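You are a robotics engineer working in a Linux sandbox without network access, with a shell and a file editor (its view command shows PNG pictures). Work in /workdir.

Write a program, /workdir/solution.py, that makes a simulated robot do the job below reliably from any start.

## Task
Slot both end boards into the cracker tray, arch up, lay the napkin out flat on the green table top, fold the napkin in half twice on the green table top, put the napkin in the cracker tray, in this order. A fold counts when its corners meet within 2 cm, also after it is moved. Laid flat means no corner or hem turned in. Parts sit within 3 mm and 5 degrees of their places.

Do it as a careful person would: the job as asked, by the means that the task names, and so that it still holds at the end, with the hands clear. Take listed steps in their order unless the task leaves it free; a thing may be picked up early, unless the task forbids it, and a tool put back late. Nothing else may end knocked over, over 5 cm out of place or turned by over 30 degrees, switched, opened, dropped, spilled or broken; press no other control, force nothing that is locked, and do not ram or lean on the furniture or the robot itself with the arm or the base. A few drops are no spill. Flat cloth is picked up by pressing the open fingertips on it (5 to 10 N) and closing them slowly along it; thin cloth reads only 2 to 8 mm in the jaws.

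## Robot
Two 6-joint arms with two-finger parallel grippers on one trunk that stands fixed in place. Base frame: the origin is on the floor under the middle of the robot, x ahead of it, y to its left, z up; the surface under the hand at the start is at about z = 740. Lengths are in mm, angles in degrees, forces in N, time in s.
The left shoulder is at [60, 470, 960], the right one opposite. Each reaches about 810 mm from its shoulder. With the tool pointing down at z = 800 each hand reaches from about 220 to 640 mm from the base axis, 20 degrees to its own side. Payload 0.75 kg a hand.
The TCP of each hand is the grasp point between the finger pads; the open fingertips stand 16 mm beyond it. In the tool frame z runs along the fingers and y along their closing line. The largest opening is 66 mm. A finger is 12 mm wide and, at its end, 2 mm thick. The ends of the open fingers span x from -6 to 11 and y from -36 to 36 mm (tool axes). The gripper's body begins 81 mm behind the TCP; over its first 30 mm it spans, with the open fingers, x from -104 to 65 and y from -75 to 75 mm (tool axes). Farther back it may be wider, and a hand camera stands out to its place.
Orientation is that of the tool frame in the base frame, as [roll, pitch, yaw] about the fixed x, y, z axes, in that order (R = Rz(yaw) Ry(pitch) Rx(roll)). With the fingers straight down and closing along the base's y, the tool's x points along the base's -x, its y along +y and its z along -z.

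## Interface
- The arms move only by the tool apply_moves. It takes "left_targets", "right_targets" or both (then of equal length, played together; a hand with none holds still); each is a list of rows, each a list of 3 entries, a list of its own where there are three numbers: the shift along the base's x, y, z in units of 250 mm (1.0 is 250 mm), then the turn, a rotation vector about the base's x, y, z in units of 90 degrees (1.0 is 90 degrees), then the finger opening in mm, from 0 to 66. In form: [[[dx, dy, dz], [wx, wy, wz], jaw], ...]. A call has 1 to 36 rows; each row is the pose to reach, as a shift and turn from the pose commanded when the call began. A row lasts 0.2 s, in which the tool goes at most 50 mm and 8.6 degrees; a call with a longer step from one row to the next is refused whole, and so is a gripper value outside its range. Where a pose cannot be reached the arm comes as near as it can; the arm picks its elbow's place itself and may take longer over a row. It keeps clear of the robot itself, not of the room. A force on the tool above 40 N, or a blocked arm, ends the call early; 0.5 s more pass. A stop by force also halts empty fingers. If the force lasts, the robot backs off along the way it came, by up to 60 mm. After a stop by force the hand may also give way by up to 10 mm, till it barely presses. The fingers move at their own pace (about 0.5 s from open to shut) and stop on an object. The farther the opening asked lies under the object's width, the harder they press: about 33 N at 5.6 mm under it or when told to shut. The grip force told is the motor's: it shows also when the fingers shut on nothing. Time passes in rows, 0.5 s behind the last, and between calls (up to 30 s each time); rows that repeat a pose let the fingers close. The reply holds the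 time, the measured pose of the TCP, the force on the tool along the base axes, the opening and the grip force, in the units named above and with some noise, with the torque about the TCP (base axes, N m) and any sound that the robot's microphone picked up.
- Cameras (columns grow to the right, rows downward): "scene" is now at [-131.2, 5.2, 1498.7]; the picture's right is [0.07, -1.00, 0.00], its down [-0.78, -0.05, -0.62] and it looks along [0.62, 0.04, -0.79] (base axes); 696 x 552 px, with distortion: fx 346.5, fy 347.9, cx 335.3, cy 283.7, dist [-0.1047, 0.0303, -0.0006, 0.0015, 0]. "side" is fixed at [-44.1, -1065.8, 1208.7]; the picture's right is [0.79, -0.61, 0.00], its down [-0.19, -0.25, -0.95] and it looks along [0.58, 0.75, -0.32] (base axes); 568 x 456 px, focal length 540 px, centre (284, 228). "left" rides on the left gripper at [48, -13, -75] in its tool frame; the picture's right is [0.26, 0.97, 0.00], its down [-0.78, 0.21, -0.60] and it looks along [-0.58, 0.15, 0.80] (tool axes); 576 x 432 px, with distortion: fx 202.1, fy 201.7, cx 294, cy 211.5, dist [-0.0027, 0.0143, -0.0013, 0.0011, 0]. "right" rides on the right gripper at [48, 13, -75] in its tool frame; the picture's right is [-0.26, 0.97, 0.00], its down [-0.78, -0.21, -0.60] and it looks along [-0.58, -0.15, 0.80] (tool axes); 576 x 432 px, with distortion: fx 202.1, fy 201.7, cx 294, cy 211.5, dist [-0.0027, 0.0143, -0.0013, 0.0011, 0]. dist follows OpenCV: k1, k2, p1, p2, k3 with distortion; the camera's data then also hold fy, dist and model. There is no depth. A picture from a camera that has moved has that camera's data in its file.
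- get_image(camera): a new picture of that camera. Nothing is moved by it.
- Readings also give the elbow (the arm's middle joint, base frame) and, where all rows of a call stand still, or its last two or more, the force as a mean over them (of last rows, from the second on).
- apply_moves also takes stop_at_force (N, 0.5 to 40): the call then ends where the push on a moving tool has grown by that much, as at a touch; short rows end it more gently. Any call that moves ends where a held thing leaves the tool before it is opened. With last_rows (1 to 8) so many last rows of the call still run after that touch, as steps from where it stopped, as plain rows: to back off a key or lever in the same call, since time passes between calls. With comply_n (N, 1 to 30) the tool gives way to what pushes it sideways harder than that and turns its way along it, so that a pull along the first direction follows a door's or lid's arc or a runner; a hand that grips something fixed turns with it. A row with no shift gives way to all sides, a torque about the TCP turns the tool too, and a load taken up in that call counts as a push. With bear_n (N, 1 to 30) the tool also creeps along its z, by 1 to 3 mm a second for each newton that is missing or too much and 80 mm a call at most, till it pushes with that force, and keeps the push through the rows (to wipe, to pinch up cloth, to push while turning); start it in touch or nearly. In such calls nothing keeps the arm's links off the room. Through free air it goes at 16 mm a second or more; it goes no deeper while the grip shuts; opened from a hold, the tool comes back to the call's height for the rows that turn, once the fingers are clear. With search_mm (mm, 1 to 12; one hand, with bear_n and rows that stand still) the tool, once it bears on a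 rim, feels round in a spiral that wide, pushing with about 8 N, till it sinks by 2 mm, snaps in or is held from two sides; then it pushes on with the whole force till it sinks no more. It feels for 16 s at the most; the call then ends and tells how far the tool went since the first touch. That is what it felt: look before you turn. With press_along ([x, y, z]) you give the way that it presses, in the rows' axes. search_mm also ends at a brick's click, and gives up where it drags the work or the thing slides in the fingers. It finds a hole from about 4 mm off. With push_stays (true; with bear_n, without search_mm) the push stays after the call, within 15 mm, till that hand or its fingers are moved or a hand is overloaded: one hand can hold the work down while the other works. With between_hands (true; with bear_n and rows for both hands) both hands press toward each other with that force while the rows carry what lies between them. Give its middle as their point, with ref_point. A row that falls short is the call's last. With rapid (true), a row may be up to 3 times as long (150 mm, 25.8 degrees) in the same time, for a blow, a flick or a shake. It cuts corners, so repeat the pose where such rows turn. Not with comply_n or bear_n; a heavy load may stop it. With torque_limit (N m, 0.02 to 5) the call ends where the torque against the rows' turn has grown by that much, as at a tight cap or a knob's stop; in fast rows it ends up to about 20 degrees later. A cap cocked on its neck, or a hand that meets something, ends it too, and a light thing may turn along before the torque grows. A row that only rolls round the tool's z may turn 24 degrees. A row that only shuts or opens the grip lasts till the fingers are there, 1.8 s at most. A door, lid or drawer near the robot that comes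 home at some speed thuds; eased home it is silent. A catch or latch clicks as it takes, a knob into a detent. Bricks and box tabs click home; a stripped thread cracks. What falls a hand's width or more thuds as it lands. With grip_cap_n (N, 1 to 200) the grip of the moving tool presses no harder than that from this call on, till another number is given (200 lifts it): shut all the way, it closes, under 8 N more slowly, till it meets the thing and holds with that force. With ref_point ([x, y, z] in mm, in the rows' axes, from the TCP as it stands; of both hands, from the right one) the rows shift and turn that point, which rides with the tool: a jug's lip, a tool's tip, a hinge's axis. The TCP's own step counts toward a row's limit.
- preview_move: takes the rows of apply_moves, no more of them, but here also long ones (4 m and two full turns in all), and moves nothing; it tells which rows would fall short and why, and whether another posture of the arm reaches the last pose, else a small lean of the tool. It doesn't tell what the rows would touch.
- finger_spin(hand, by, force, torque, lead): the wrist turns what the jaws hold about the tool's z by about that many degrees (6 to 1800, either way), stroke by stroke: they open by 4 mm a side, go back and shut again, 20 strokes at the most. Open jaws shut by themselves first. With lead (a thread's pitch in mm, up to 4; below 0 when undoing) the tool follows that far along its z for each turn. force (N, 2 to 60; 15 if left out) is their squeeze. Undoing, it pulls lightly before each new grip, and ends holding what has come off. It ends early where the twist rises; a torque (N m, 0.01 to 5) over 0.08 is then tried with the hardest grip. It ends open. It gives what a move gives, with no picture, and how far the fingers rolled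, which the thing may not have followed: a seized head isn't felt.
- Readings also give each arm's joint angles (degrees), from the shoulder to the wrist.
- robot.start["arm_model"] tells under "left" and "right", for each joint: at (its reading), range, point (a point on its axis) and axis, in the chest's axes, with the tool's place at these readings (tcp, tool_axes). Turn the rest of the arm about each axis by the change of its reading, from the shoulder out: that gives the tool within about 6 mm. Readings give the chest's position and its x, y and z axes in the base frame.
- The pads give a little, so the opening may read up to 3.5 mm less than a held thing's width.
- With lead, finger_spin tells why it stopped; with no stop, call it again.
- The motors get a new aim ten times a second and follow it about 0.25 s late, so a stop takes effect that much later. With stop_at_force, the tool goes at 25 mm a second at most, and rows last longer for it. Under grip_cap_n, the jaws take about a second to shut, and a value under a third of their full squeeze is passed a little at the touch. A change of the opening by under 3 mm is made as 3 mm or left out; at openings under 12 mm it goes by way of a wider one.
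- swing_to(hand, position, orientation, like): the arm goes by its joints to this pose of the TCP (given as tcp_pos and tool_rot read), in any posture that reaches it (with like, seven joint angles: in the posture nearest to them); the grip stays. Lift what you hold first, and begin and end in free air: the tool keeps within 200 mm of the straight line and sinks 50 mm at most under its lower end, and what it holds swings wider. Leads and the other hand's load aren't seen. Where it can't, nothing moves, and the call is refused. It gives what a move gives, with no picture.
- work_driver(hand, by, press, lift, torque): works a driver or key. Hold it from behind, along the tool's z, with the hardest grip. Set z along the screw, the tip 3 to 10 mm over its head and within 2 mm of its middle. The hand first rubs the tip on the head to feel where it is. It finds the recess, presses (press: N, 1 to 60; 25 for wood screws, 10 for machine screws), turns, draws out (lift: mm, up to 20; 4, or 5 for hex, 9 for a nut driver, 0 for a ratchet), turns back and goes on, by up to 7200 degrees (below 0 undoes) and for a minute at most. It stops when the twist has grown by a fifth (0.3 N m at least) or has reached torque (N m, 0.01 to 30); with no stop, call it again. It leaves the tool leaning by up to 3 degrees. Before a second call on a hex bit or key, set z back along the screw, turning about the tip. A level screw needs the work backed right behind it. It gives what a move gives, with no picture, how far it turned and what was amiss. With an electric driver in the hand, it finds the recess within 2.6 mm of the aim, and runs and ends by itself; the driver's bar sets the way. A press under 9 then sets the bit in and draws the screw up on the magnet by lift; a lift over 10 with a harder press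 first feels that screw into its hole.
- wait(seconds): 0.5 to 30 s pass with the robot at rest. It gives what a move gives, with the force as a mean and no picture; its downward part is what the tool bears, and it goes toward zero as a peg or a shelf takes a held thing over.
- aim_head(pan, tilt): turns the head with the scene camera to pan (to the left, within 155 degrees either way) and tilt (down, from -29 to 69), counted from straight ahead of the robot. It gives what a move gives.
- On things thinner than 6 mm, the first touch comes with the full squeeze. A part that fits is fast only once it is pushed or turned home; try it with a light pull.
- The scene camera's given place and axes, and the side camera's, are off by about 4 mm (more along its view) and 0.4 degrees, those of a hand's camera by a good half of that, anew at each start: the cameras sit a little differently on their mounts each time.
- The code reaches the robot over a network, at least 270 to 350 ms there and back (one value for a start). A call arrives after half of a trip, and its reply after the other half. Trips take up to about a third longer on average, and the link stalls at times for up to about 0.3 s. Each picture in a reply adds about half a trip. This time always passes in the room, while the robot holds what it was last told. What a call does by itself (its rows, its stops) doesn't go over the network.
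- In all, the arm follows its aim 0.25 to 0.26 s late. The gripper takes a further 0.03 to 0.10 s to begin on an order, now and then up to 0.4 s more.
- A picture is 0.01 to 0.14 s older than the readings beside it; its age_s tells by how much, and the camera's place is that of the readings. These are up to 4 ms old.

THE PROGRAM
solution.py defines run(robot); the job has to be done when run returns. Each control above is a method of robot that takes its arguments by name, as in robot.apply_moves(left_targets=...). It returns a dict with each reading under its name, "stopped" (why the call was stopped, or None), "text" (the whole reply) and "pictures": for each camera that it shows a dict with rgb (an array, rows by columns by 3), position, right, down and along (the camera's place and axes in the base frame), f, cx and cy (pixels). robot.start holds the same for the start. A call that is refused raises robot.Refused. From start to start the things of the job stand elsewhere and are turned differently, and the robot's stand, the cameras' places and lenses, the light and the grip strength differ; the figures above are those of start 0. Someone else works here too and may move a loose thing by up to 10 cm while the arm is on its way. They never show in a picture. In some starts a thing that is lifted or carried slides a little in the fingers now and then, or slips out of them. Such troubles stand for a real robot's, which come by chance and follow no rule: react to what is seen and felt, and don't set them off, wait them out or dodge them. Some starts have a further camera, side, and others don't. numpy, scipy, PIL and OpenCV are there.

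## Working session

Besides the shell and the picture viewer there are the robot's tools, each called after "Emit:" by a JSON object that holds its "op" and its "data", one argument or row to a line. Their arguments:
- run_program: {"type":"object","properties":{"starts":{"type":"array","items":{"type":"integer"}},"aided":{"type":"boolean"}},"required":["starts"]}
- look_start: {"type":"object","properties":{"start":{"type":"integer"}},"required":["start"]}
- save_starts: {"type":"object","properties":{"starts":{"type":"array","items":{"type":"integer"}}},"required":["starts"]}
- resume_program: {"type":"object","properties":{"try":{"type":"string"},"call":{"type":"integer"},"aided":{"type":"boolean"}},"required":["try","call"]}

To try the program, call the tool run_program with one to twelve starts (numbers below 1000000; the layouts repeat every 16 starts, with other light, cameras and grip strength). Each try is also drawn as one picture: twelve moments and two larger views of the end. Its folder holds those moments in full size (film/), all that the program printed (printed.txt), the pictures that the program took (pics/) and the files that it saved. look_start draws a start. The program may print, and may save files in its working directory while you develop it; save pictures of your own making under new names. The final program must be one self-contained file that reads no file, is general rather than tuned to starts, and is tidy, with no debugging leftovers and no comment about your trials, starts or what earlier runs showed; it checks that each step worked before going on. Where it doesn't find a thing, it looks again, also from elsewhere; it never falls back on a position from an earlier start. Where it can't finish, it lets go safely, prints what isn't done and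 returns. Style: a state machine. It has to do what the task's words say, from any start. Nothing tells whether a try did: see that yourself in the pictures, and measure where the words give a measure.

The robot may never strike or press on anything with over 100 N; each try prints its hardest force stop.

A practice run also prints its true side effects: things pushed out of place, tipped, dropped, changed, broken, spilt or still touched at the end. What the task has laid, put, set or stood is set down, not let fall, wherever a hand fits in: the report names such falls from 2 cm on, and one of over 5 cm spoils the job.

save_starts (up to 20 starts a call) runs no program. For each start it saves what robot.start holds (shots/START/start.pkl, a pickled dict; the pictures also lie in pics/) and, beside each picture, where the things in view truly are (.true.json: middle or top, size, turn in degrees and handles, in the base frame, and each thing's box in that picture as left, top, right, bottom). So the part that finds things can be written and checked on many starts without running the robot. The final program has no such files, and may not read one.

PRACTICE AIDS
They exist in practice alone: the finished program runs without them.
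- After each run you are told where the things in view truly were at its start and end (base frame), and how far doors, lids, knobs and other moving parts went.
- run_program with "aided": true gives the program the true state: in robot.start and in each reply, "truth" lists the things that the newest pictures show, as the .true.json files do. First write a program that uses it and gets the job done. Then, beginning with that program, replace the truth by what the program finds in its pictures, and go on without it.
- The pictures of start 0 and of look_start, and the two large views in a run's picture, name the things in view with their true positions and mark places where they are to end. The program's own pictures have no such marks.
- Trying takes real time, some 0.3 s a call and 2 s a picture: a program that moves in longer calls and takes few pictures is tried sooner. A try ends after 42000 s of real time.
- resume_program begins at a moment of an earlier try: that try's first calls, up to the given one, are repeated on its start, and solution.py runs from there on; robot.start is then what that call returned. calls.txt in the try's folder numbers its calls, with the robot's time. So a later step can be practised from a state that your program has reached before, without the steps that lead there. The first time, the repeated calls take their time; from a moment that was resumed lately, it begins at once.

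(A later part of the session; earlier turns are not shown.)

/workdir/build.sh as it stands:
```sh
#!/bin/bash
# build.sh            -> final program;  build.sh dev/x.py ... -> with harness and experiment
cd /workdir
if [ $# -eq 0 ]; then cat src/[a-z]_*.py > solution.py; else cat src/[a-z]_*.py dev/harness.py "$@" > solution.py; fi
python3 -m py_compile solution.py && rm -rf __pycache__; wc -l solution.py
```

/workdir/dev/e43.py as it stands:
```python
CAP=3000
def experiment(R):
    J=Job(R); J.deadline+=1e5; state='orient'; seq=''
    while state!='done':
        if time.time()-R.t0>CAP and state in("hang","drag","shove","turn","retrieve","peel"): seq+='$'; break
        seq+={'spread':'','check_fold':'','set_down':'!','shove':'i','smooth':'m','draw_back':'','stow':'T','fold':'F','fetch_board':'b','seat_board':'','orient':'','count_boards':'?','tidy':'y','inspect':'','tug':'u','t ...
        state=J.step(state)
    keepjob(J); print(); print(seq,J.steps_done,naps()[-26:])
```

```bash
cd /workdir; cat runs/096_start129/printed.txt | cut -c1-1500; sed -n 16,334p src/h_plans.py
```

```text
orient; fetch board; seat board; fetch board; seat board; spread; drag; spread; hang; spread; hang; spread; hang; draw back; tug; spread; turn; spread; shove; draw back; tug; spread; turn; spread; shove; draw back; tug; spread; turn bias; spread; shove; draw back; tug; spread; turn bias; spread; shove; draw back; tug; spread; fold; check fold; aim; check fold; aim; check fold; aim; check fold; gather; check fold; iron; check fold; aim; check fold; iron; check fold; gather; check fold; stow; aim; check fold; stow; aim; check fold; stow; inspect; tidy; 
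bbdhhhutiutiuBiuBiuFaaagIaIgTaTaTy 4 0.28 d [ 5 33 36 36 41 42]
calls 408 sim 1035 real 1539
class Lay:
    """A way to lay down cloth that hangs from the hands: they come down while they draw it along the table."""

    def __init__(self, end, line, way, run, over_edge=False):
        self.end, self.line, self.way, self.run = np.array([end[0], end[1], TABLE_Z]), line, way, run
        self.over_edge = over_edge
        self.across, self.travel = heading(line), heading(line + 90 * way)

    def rectangle(self, width, length):
        """Points round the patch of table that reaches back from the hands' last place."""
        u, v = np.meshgrid(np.linspace(-length, 0, 13), np.linspace(-width / 2, width / 2, 13))
        rim = (np.abs(v) == width / 2) | (u == 0) | (u == -length)
        return self.end + u[rim, None] * self.travel + v[rim, None] * self.across

    def descent(self, length, low):
        """Marks (way still to go, height) for the point between the hands, from hanging free to this low one."""
        first, second = np.array([[self.run, length + 12], [self.run - 45, length - 18]])
        return [first, second, (second + low) / 2, low]

    def fold_course(self):
        return self.places(self.descent(HALF_HANG, (max(self.run - 1.3 * HALF_HANG - 30, 12), 15)) + [(0, 6)])

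    def hem_course(self):
        """For cloth held near its leading end: the hands set it down short of its place and then draw it on."""
        short = HEM_LEAD + HEM_DRAW
        last = [(short - 20, 16), (HEM_LEAD, 12)] if self.over_edge else [(short, 3), (HEM_LEAD, 3)]
        return self.places(self.descent(WHOLE_HANG, (short - 4, 20)) + last)

    def places(self, marks):
        return [self.end - back * self.travel + UP * height for back, height in marks]


class Pair:
    """Two hands that hold cloth between them, and how each is turned to the line from right to left."""

    def __init__(self, poses, ease=2.0):
        self.poses, self.ease = poses, ease
        left, right = (tip_of(T) for _, T in sorted(poses.items(), key=lambda item: item[0].name))
        self.middle, self.line, self.span = (left + right) / 2, bearing(left - right), np.linalg.norm((left - right)[:2])

    def station(self, middle, line=None):
        swing = 0.0 if line is None else wrap(line - self.line)
        half = heading(self.line + swing) * (self.span - self.ease) / 2
        return {arm: (middle + (half if arm.name == "left" else -half) + UP * arm.floor, tool_yaw(T) + swing)
                for arm, T in self.poses.items()}

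    def outward(self, arm):
        return heading(self.line) * (1 if arm.name == "left" else -1)


def strain(lay, span, height, lead=0.0):
    """A cost that grows as the hands get toward the end of their reach in a lay."""
    cost = 0.0
    for middle, easy in ((lay.end - lead * lay.travel, 640), (lay.end - lay.run * lay.travel, 770 - 0.15 * height)):
        for name, sign in (("left", 0.5), ("right", -0.5)):
            cost += (max(math.dist((middle + sign * span * lay.across)[:2], SHOULDER[name][:2]) - easy, 0) / 35) ** 2
    return cost


def lays(table, width, length, lines, ways, runs, overhang):
    """(cost, lay) of the lays that leave cloth of this size on the free table; overhang is the mm that cost 1."""
    ends = np.stack(np.meshgrid(np.arange(230, 700, 10.0), np.arange(-130, 300, 12.0), [0.0]), axis=-1).reshape(-1, 1, 3)
    front = max(table.near, NEAREST_TOUCH - 12)
    for line, way in itertools.product(lines, ways):
        shape = Lay((0, 0), line, way, 0)
        near, over = table.crowding(ends + shape.rectangle(width, length), 12, front + 8)
        costs = near / 6 + over / overhang + table.crowding(ends + shape.rectangle(width, 1), 0, front + 20)[1]
        swept = [table.crowding(ends + shape.rectangle(width, run), 4, PLATFORM_X + 22) for run in runs]
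        swept = np.array([(near + over) / 10 + (max(runs) - run) / 35 for (near, over), run in zip(swept, runs)])
        costs = costs + swept.min(axis=0)
        for k in np.flatnonzero(costs < costs.min() + 6):
            yield costs[k], Lay(ends[k, 0], line, way, runs[swept[:, k].argmin()])


def lay_paths(table, pair, lay, course, lift=True, twist=0.0):
    """Paths that take held cloth to the start of a lay's course and along it, or None."""
    top = np.array([pair.middle[0], pair.middle[1], course[0][2]])
    stations = [pair.station(pair.middle + UP * 30), pair.station(top)] if lift else []
    stations.append(pair.station((top + course[0]) / 2 + UP * 15, pair.line + wrap(lay.line - pair.line) / 2))
    return table.carry(pair.poses, stations + [pair.station(place, lay.line) for place in course], twist)


def best_lay(ranked, paths_of):
    """The best (lay, paths) of the first few (cost, lay) that are unlike each other, or None."""
    plans, tried = [], []
    for cost, lay in sorted(ranked, key=lambda item: item[0]):
        if len(tried) >= 30 or plans and (len(tried) >= 8 or min(plan[0] for plan in plans) < cost + 0.6):
            break
        if any(np.linalg.norm(lay.end - other.end) + 100 * np.linalg.norm(lay.travel - other.travel)
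               + 0.7 * abs(lay.run - other.run) * lay.over_edge < 22 for other in tried):
            continue
        tried.append(lay)
        paths = paths_of(lay)
        if paths:
            plans.append((cost + 0.7 * sum(askew(path[-1]) for path in paths.values()), lay, paths))
    return min(plans, key=lambda plan: plan[0])[1:] if plans else None


def free_middle(table):
    """The middle of the place where the napkin has most room to lie open within both arms' reach."""
    def cost(item):
        return item[0] + (np.linalg.norm(item[1].end - [400 + SIDE / 2, 50, TABLE_Z]) / 50) ** 2

    lay = min(lays(table, SIDE + 20, SIDE, [90], [-1], [SIDE], 6), key=cost)[1]
    return lay.end - SIDE / 2 * lay.travel


def openings(table, home, way, span):
    """(cost, lay) of the lays that spread the whole napkin, toward the robot (way 1) or away from it.

    Where there is room in front of the table, a whole hem that leads may also be left hanging over the edge.
    """
    found = [(cost + (np.linalg.norm(lay.end - SIDE / 2 * lay.travel - home) / 45) ** 2 + ((lay.line - 90) / 25) ** 2, lay)
             for cost, lay in lays(table, SIDE + 10, SIDE, (70, 80, 90, 100, 110), [way], (360, 385, 410), 8)]
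    if way > 0 and span > WHOLE_SPAN - 33 and table.edge - OVERHANG > NEAREST_TOUCH - 10:
        found += [(3.5 + max(WHOLE_SPAN - span, 0) / 40 + abs(aside) / 12 + (385 - run) / 35,
                   Lay((table.edge - OVERHANG, home[1] + aside), 90, way, run, True)) for aside in (0, -24) for run in (385, 350)]
    return [(cost + strain(lay, span, WHOLE_HANG, HEM_LEAD), lay) for cost, lay in found]


def hem_first(table, paths, travel):
    """The paths of a hem course with the fingers pointing ahead while they come down, so that the hem lands ahead."""
    def pointing(arm, T):
        ahead = math.degrees(math.asin(T[:3, 2] @ travel))
        turned = (about_tips(T, np.cross(travel, UP) * max(lean - ahead, 0)) for lean in (26, 18, 10))
        return next((P for P in turned if arm.slack(P) > 3 and table.admits(P, 2)), T)

    return {arm: path[:-3] + [pointing(arm, T) for T in path[-3:-1]] + path[-2:] for arm, path in paths.items()}


def plan_opening(table, pair, home, way):
    """(lay, paths) that lay hanging cloth out open, in this way if it can be."""
    for way in (way, -way):
        plan = best_lay(openings(table, home, way, pair.span),
                        lambda lay: lay_paths(table, pair, lay, lay.hem_course(), lift=False, twist=36))
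        if plan:
            return plan[0], hem_first(table, plan[1], plan[0].travel)
    raise Setback("there is no room to lay the napkin out")


def plan_lift(table, pair, home):
    """Paths that lift held cloth off the table, with the hands side by side over its free middle; or None."""
    top = np.array([min(home[0], 420), min(home[1], 90), TABLE_Z + SIDE + 30])
    swing = wrap(90 - pair.line)
    return table.carry(pair.poses, [pair.station(pair.middle + UP * 30)] + [
        pair.station(pair.middle + (top - pair.middle) * [part ** 2, part ** 2, part], pair.line + swing * part ** 2)
        for part in (0.45, 0.75, 1.0)])


def plan_setting_down(table, holding, home):
    """Paths that lift held cloth clear of the tray and trail it down onto the table's free middle."""
    middle = np.mean([arm.tip for arm in holding], axis=0)
    top = np.array([middle[0], middle[1], max(middle[2], TABLE_Z + 300)])
    ways = [np.array([1.0, 0, 0]), np.array([0, -1.0, 0])][::1 if middle[1] > home[1] - 160 else -1]
    for way, reach in itertools.product(ways, (1.0, 0.5, 0.0)):
        places = [home + way * ahead * reach + UP * height for ahead, height in ((90, top[2] - TABLE_Z), (-10, 150), (-110, 10))]
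        paths = table.carry({arm: arm.pose for arm in holding}, [
            {arm: (arm.tip + place - middle, tool_yaw(arm.pose)) for arm in holding} for place in [top] + places])
        if paths:
            return paths
    return {arm: arm.nearest(shifted(arm.pose, UP * (TABLE_Z + LOW_THINGS + 10 - middle[2]))) for arm in holding}


def edge_grasps(table, cloth, arms, a, b, margin):
    """(cost, poses) to pinch the cloth at both ends of a stretch of its outline, for either order of the hands."""
    ends, found = [], []
    for tip, along in ((a, unit(b - a)), (b, unit(a - b))):
        spots = [(cloth.spot(tip, bearing(along) + 90 + skew, PINCH_GAP, margin), skew) for skew in (0, -15, 15, -30, 30, -50, 50)]
        ends.append((tip, along, [(spot, skew) for spot, skew in spots if spot is not None]))
    for order in (ends, ends[::-1]):
        if order[0][1][1] < 0.3:
            found.append(best_together({arm: [
                (0.5 * cost + (abs(skew) / 25) ** 1.5 + max(np.linalg.norm(spot - tip) - 44, 0) / 10, T) for spot, skew in spots
                for cost, T in table.stances(arm, spot, bearing(along) + 90 + skew)]
                for arm, (tip, along, spots) in zip(arms, order)}, PINCH_GAP))
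    return [grasp for grasp in found if grasp and Pair(grasp[1]).span > 110]


def plan_hang(table, edges, cloth, arms, home, margin):
    """(cost, poses, way to lay) for the best of these edges to lift the napkin by; or None."""
    lay_cost = {way: min(cost for cost, _ in openings(table, home, way, WHOLE_SPAN)) for way in (1, -1)}
    plans = []
    for cost, a, b in edges[:8]:
        if plans and cost > min(plan[0] for plan in plans) - 0.3:
            break
        for effort, poses in edge_grasps(table, cloth, arms, a, b, margin):
            pair = Pair(poses)
            way = 1 if np.cross(b - a, UP) @ heading(pair.line + 90) > 0 else -1
            if plan_lift(table, pair, home):
                plans.append((cost + 0.4 * effort + 0.15 * (lay_cost[way] - min(lay_cost.values())) + 0.7 * (way < 0), poses, way))
    return min(plans, key=lambda plan: plan[0], default=None)


def plan_peel(table, cloth, arm, side):
    """(pose, path) to pinch the napkin's tip on this side and carry it over the rest, to the table's free left part; or None."""
    tip, end = cloth.outline[np.argmax(cloth.outline @ side)], np.array([table.near + 110, 380, TABLE_Z + 10])
    spots = [(along, cloth.spot(tip, along, PINCH_GAP, 13)) for along in range(0, 180, 30)]
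    grasps = [(cost + np.linalg.norm(spot - tip) / 10, T) for along, spot in spots if spot is not None
              for cost, T in table.stances(arm, spot, along)]
    for _, T in sorted(grasps, key=lambda grasp: grasp[0])[:6]:
        path = table.carry({arm: T}, [{arm: (tip_of(T) + part * (end - tip_of(T)) + UP * height, tool_yaw(T))}
                                      for part, height in ((0.03, 30), (0.25, 200), (0.55, 230), (0.8, 90), (1, 0))])
        if path:
            return {arm: T}, path
    return None


def plan_drag(table, cloth, arms, goal):
    """{arm: path} for a stroke that slides the napkin toward a goal by its foremost part; or None."""
    shift, options = goal - cloth.middle, []
    inner = cloth.points[table.chart.value(cloth.depth, cloth.points) > 16]
    for arm, ahead in itertools.product(arms, (200, 50, 0) if len(inner) else ()):
        start = inner[np.linalg.norm(inner - cloth.middle - ahead * unit(shift), axis=1).argmin()]
        for part in (1.0, 0.8, 0.6):
            found = table.strokes(arm, np.linspace(start, start + part * shift, 3))
            options += [(cost + 10 * (1 - part) + (200 - ahead) / 150, {arm: path}) for cost, path in found]
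            if found:
                break
    return min(options, key=lambda option: option[0])[1] if options else None


def resting_place(table, arms, home):
    """The corners of the best place for the open napkin: on the free table as far as that has room, and handy for folding."""
    places = []
    for dx, dy, yaw in itertools.product(range(-24, 41, 4), range(-48, 49, 12), (0, -3, 3, -6, 6)):
        corners = home + [dx, dy, 0] + (SIDE / 2 + 3) * np.array([[-1, -1, 0], [1, -1, 0], [1, 1, 0], [-1, 1, 0]]) @ rot_z(yaw).T
        near, over = table.crowding(np.linspace(corners, np.roll(corners, -1, axis=0), 40).reshape(-1, 3), 14, table.near + 26)
        reach = max(math.dist(corners[:2, :2].mean(axis=0), SHOULDER["right"][:2]) - 560, 0)
        places.append((near / 3 + 3 * max(near - 12, 0) + (over / 9) ** 2 + reach / 15 + (dx / 40) ** 2 + (dy / 50) ** 2 + abs(yaw) / 5, corners))
    places = [(cost, fold_grasp(table, arms, (corners[[0, 2]] + corners[[1, 3]]) / 2 + [8, 0, 0]), corners)
              for cost, corners in sorted(places, key=lambda place: place[0])[:20]]
    return min(places, key=lambda place: place[0] + (0.3 * place[1][0] if place[1] else 10))[2]


def pair_strokes(table, arms, courses, spin=0.0):
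    """Paths for the left and the right fingertips through a series of pairs of points; or None."""
    choice = best_together({arm: table.strokes(arm, courses[:, k], spin) for k, arm in enumerate(arms)}, STROKE_GAP)
    return choice and choice[1]


def plan_turn(table, cloth, arms, end, spin):
    """Strokes that turn the napkin counter-clockwise by this angle while its middle goes to this place; or None."""
    start = cloth.middle

    def courses(points, bulge):
        return np.array([start + part * (end - start) + np.multiply(bulge, math.sin(math.pi * part))
                         + (points - start) @ rot_z(part * spin).T for part in np.linspace(0, 1, 7)])

    options = []
    for bulge in itertools.product(range(-100, 21, 20), range(-20, 101, 20), [0]):
        near, over = table.crowding(courses(cloth.outline[::4], bulge)[1:-1].reshape(-1, 3), 10, table.near)
        options.append((near + (over / 45) ** 2 + np.linalg.norm(bulge) / 50, bulge))
    for line, (cost, bulge), part in itertools.product((90, 72, 55), sorted(options)[:6], (0.8, 0.68, 0.56, 0.44)):
        across = heading(line - spin / 2)
        extent = np.percentile((cloth.points - start) @ across, [100, 0])
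        grips = [cloth.spot(start + part * reach * across, 0, 0, 16) for reach in extent]
        strokes = cost < 22 and all(grip is not None for grip in grips) and pair_strokes(table, arms, courses(grips, bulge), spin)
        if strokes:
            return strokes
    return None


def plan_swivel(table, cloth, arms, home, a, b):
    """Strokes that bring this edge of the napkin to where both hands can take it, toward the robot if that is the nearer way."""
    facing = bearing(np.cross(b - a, UP))
    spin = -facing if abs(facing) < 55 else wrap(180 - facing)
    for part in (0.8, 0.55):
        x, y, _ = min(home + (np.array([a, b]) - cloth.middle) @ rot_z(part * spin).T - SHOULDER["right"], key=lambda end: end[1])
        beyond = x - math.sqrt(max(565 ** 2 - max(y - 120, 0) ** 2, 400 ** 2))
        strokes = plan_turn(table, cloth, arms, home - [np.clip(beyond, 0, 110), 0, 0], part * spin)
        if strokes:
            return strokes
    return None


def plan_shove(table, cloth, arms, rest):
    """Strokes that stretch the napkin sideways and push it toward the robot until its near part hangs over the edge; or None."""
    far = table.edge + SIDE - np.clip(2 * cloth.tuck + 30, 80, 110)
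    sides = np.array([unit(cloth.corners[3] - cloth.corners[2]), unit(cloth.corners[0] - cloth.corners[1])])
    for back, inset in itertools.product((0, 25, 50), (42, 60)):
        x = max(NEAREST_TOUCH + 4, table.edge + 22, table.near + 8) + back
        starts = cloth.corners[[2, 1]] + (far - x) * sides + np.outer([inset, -inset], cloth.normals[RIGHT_HEM])
        ends = [[x, rest[:, 1].mean() + side * (SIDE / 2 + 5 - inset), TABLE_Z] for side in (1, -1)]
        strokes = pair_strokes(table, arms, np.linspace(starts, ends, 3))
        if strokes:
            return strokes
    return None


def plan_draw_back(table, cloth, corners, rest):
    """Strokes that draw the napkin to its resting place, each hand as near to a far corner as it reaches; or None."""
    options = {arm: [] for arm in corners}
    for (arm, k), back, inward in itertools.product(corners.items(), range(0, 201, 40), (0, 50, 100)):
        side = 2 * k - 3
        start = cloth.spot(cloth.peaks[k] - [back, side * inward, 0], 0, 0, 16)
        if start is not None and len(options[arm]) < 40:
            course = np.linspace(start, start + rest[k] - cloth.corners[k] + [0, 2 * side, 0], 3)
            options[arm] += [(cost + (back + inward) / 20, path) for cost, path in table.strokes(arm, course)]
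    choice = best_together(options, STROKE_GAP)
    return choice and choice[1]


def plan_smoothing(table, arms, corner, outward):
    """(arm, first pose, last pose) for fingertips that pass from inside the napkin to the tip of this corner; or None."""
    options = [(cost, arm, *path) for arm in arms for cost, path in table.strokes(arm, corner - np.outer([44, 11], outward))]
    return min(options, key=lambda option: option[0])[1:] if options else None


def fold_grasp(table, arms, ends):
    """The best (cost, poses) to pinch a line across the napkin near both ends, with wrist roll to spare in the left hand."""
    left_end, right_end = sorted(ends, key=lambda end: -end[1])
    inward, options = unit(right_end - left_end), {}
    for arm, end, sign in zip(arms, (left_end, right_end), (1, -1)):
        options[arm] = [(cost + (skew / 15) ** 2, T) for skew in (0, -12, 12, -24, 24, -36, 36) for cost, T in table.stances(
            arm, end + sign * inward * (HEM_INSET + PINCH_GAP / 2 * math.sin(math.radians(abs(skew)))), bearing(inward) + 90 + skew)
            if sign < 0 or T[:3, 0] @ inward > 0]
    return best_together(options, PINCH_GAP)
```

View /workdir/runs/096_start129/film.png

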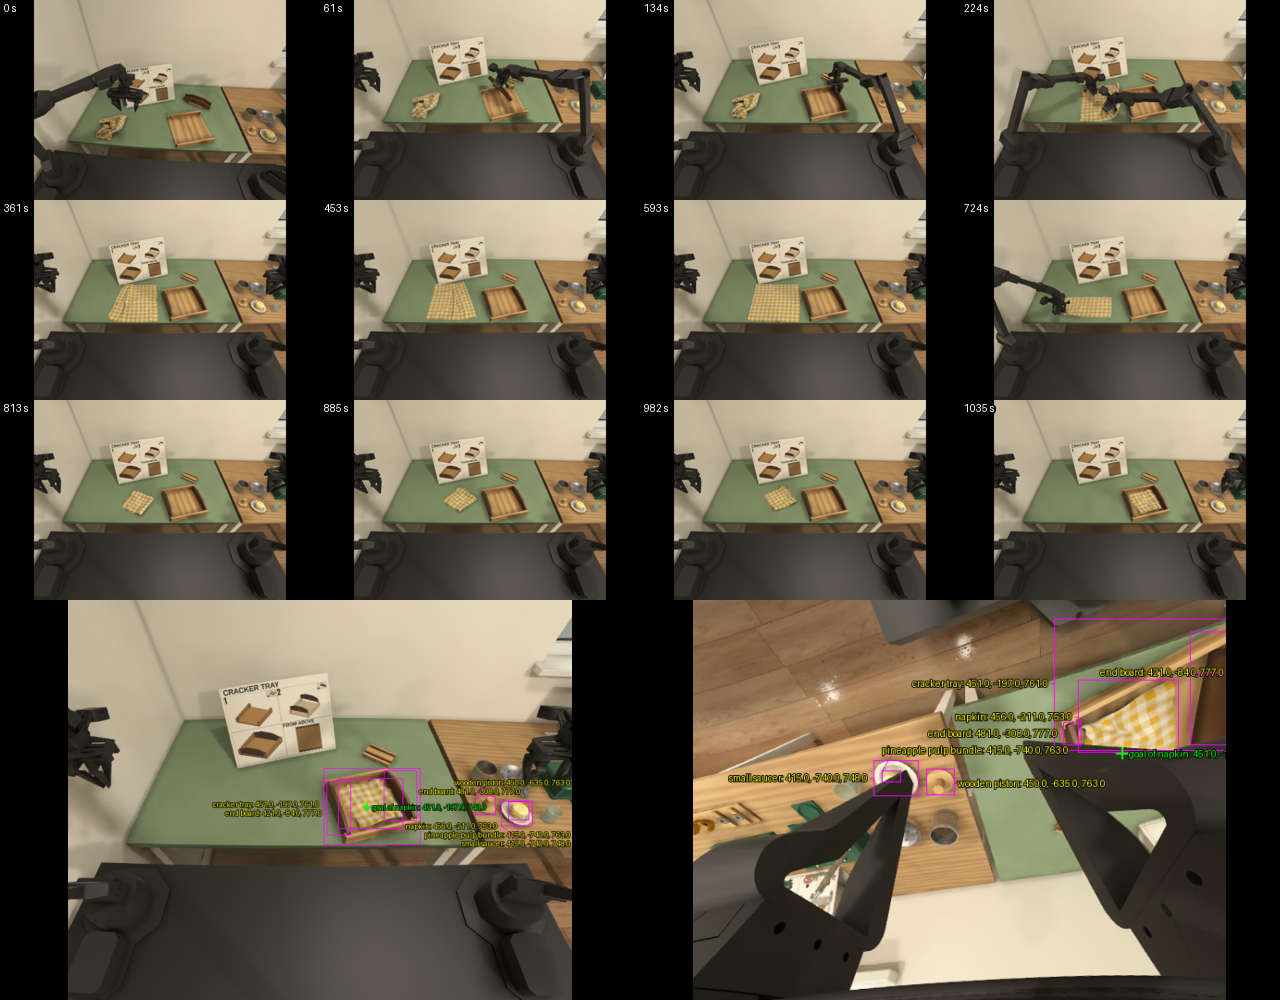

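```bash
cd /workdir && ./build.sh dev/trace.py dev/e43.py
```

```text
3185 solution.py
```

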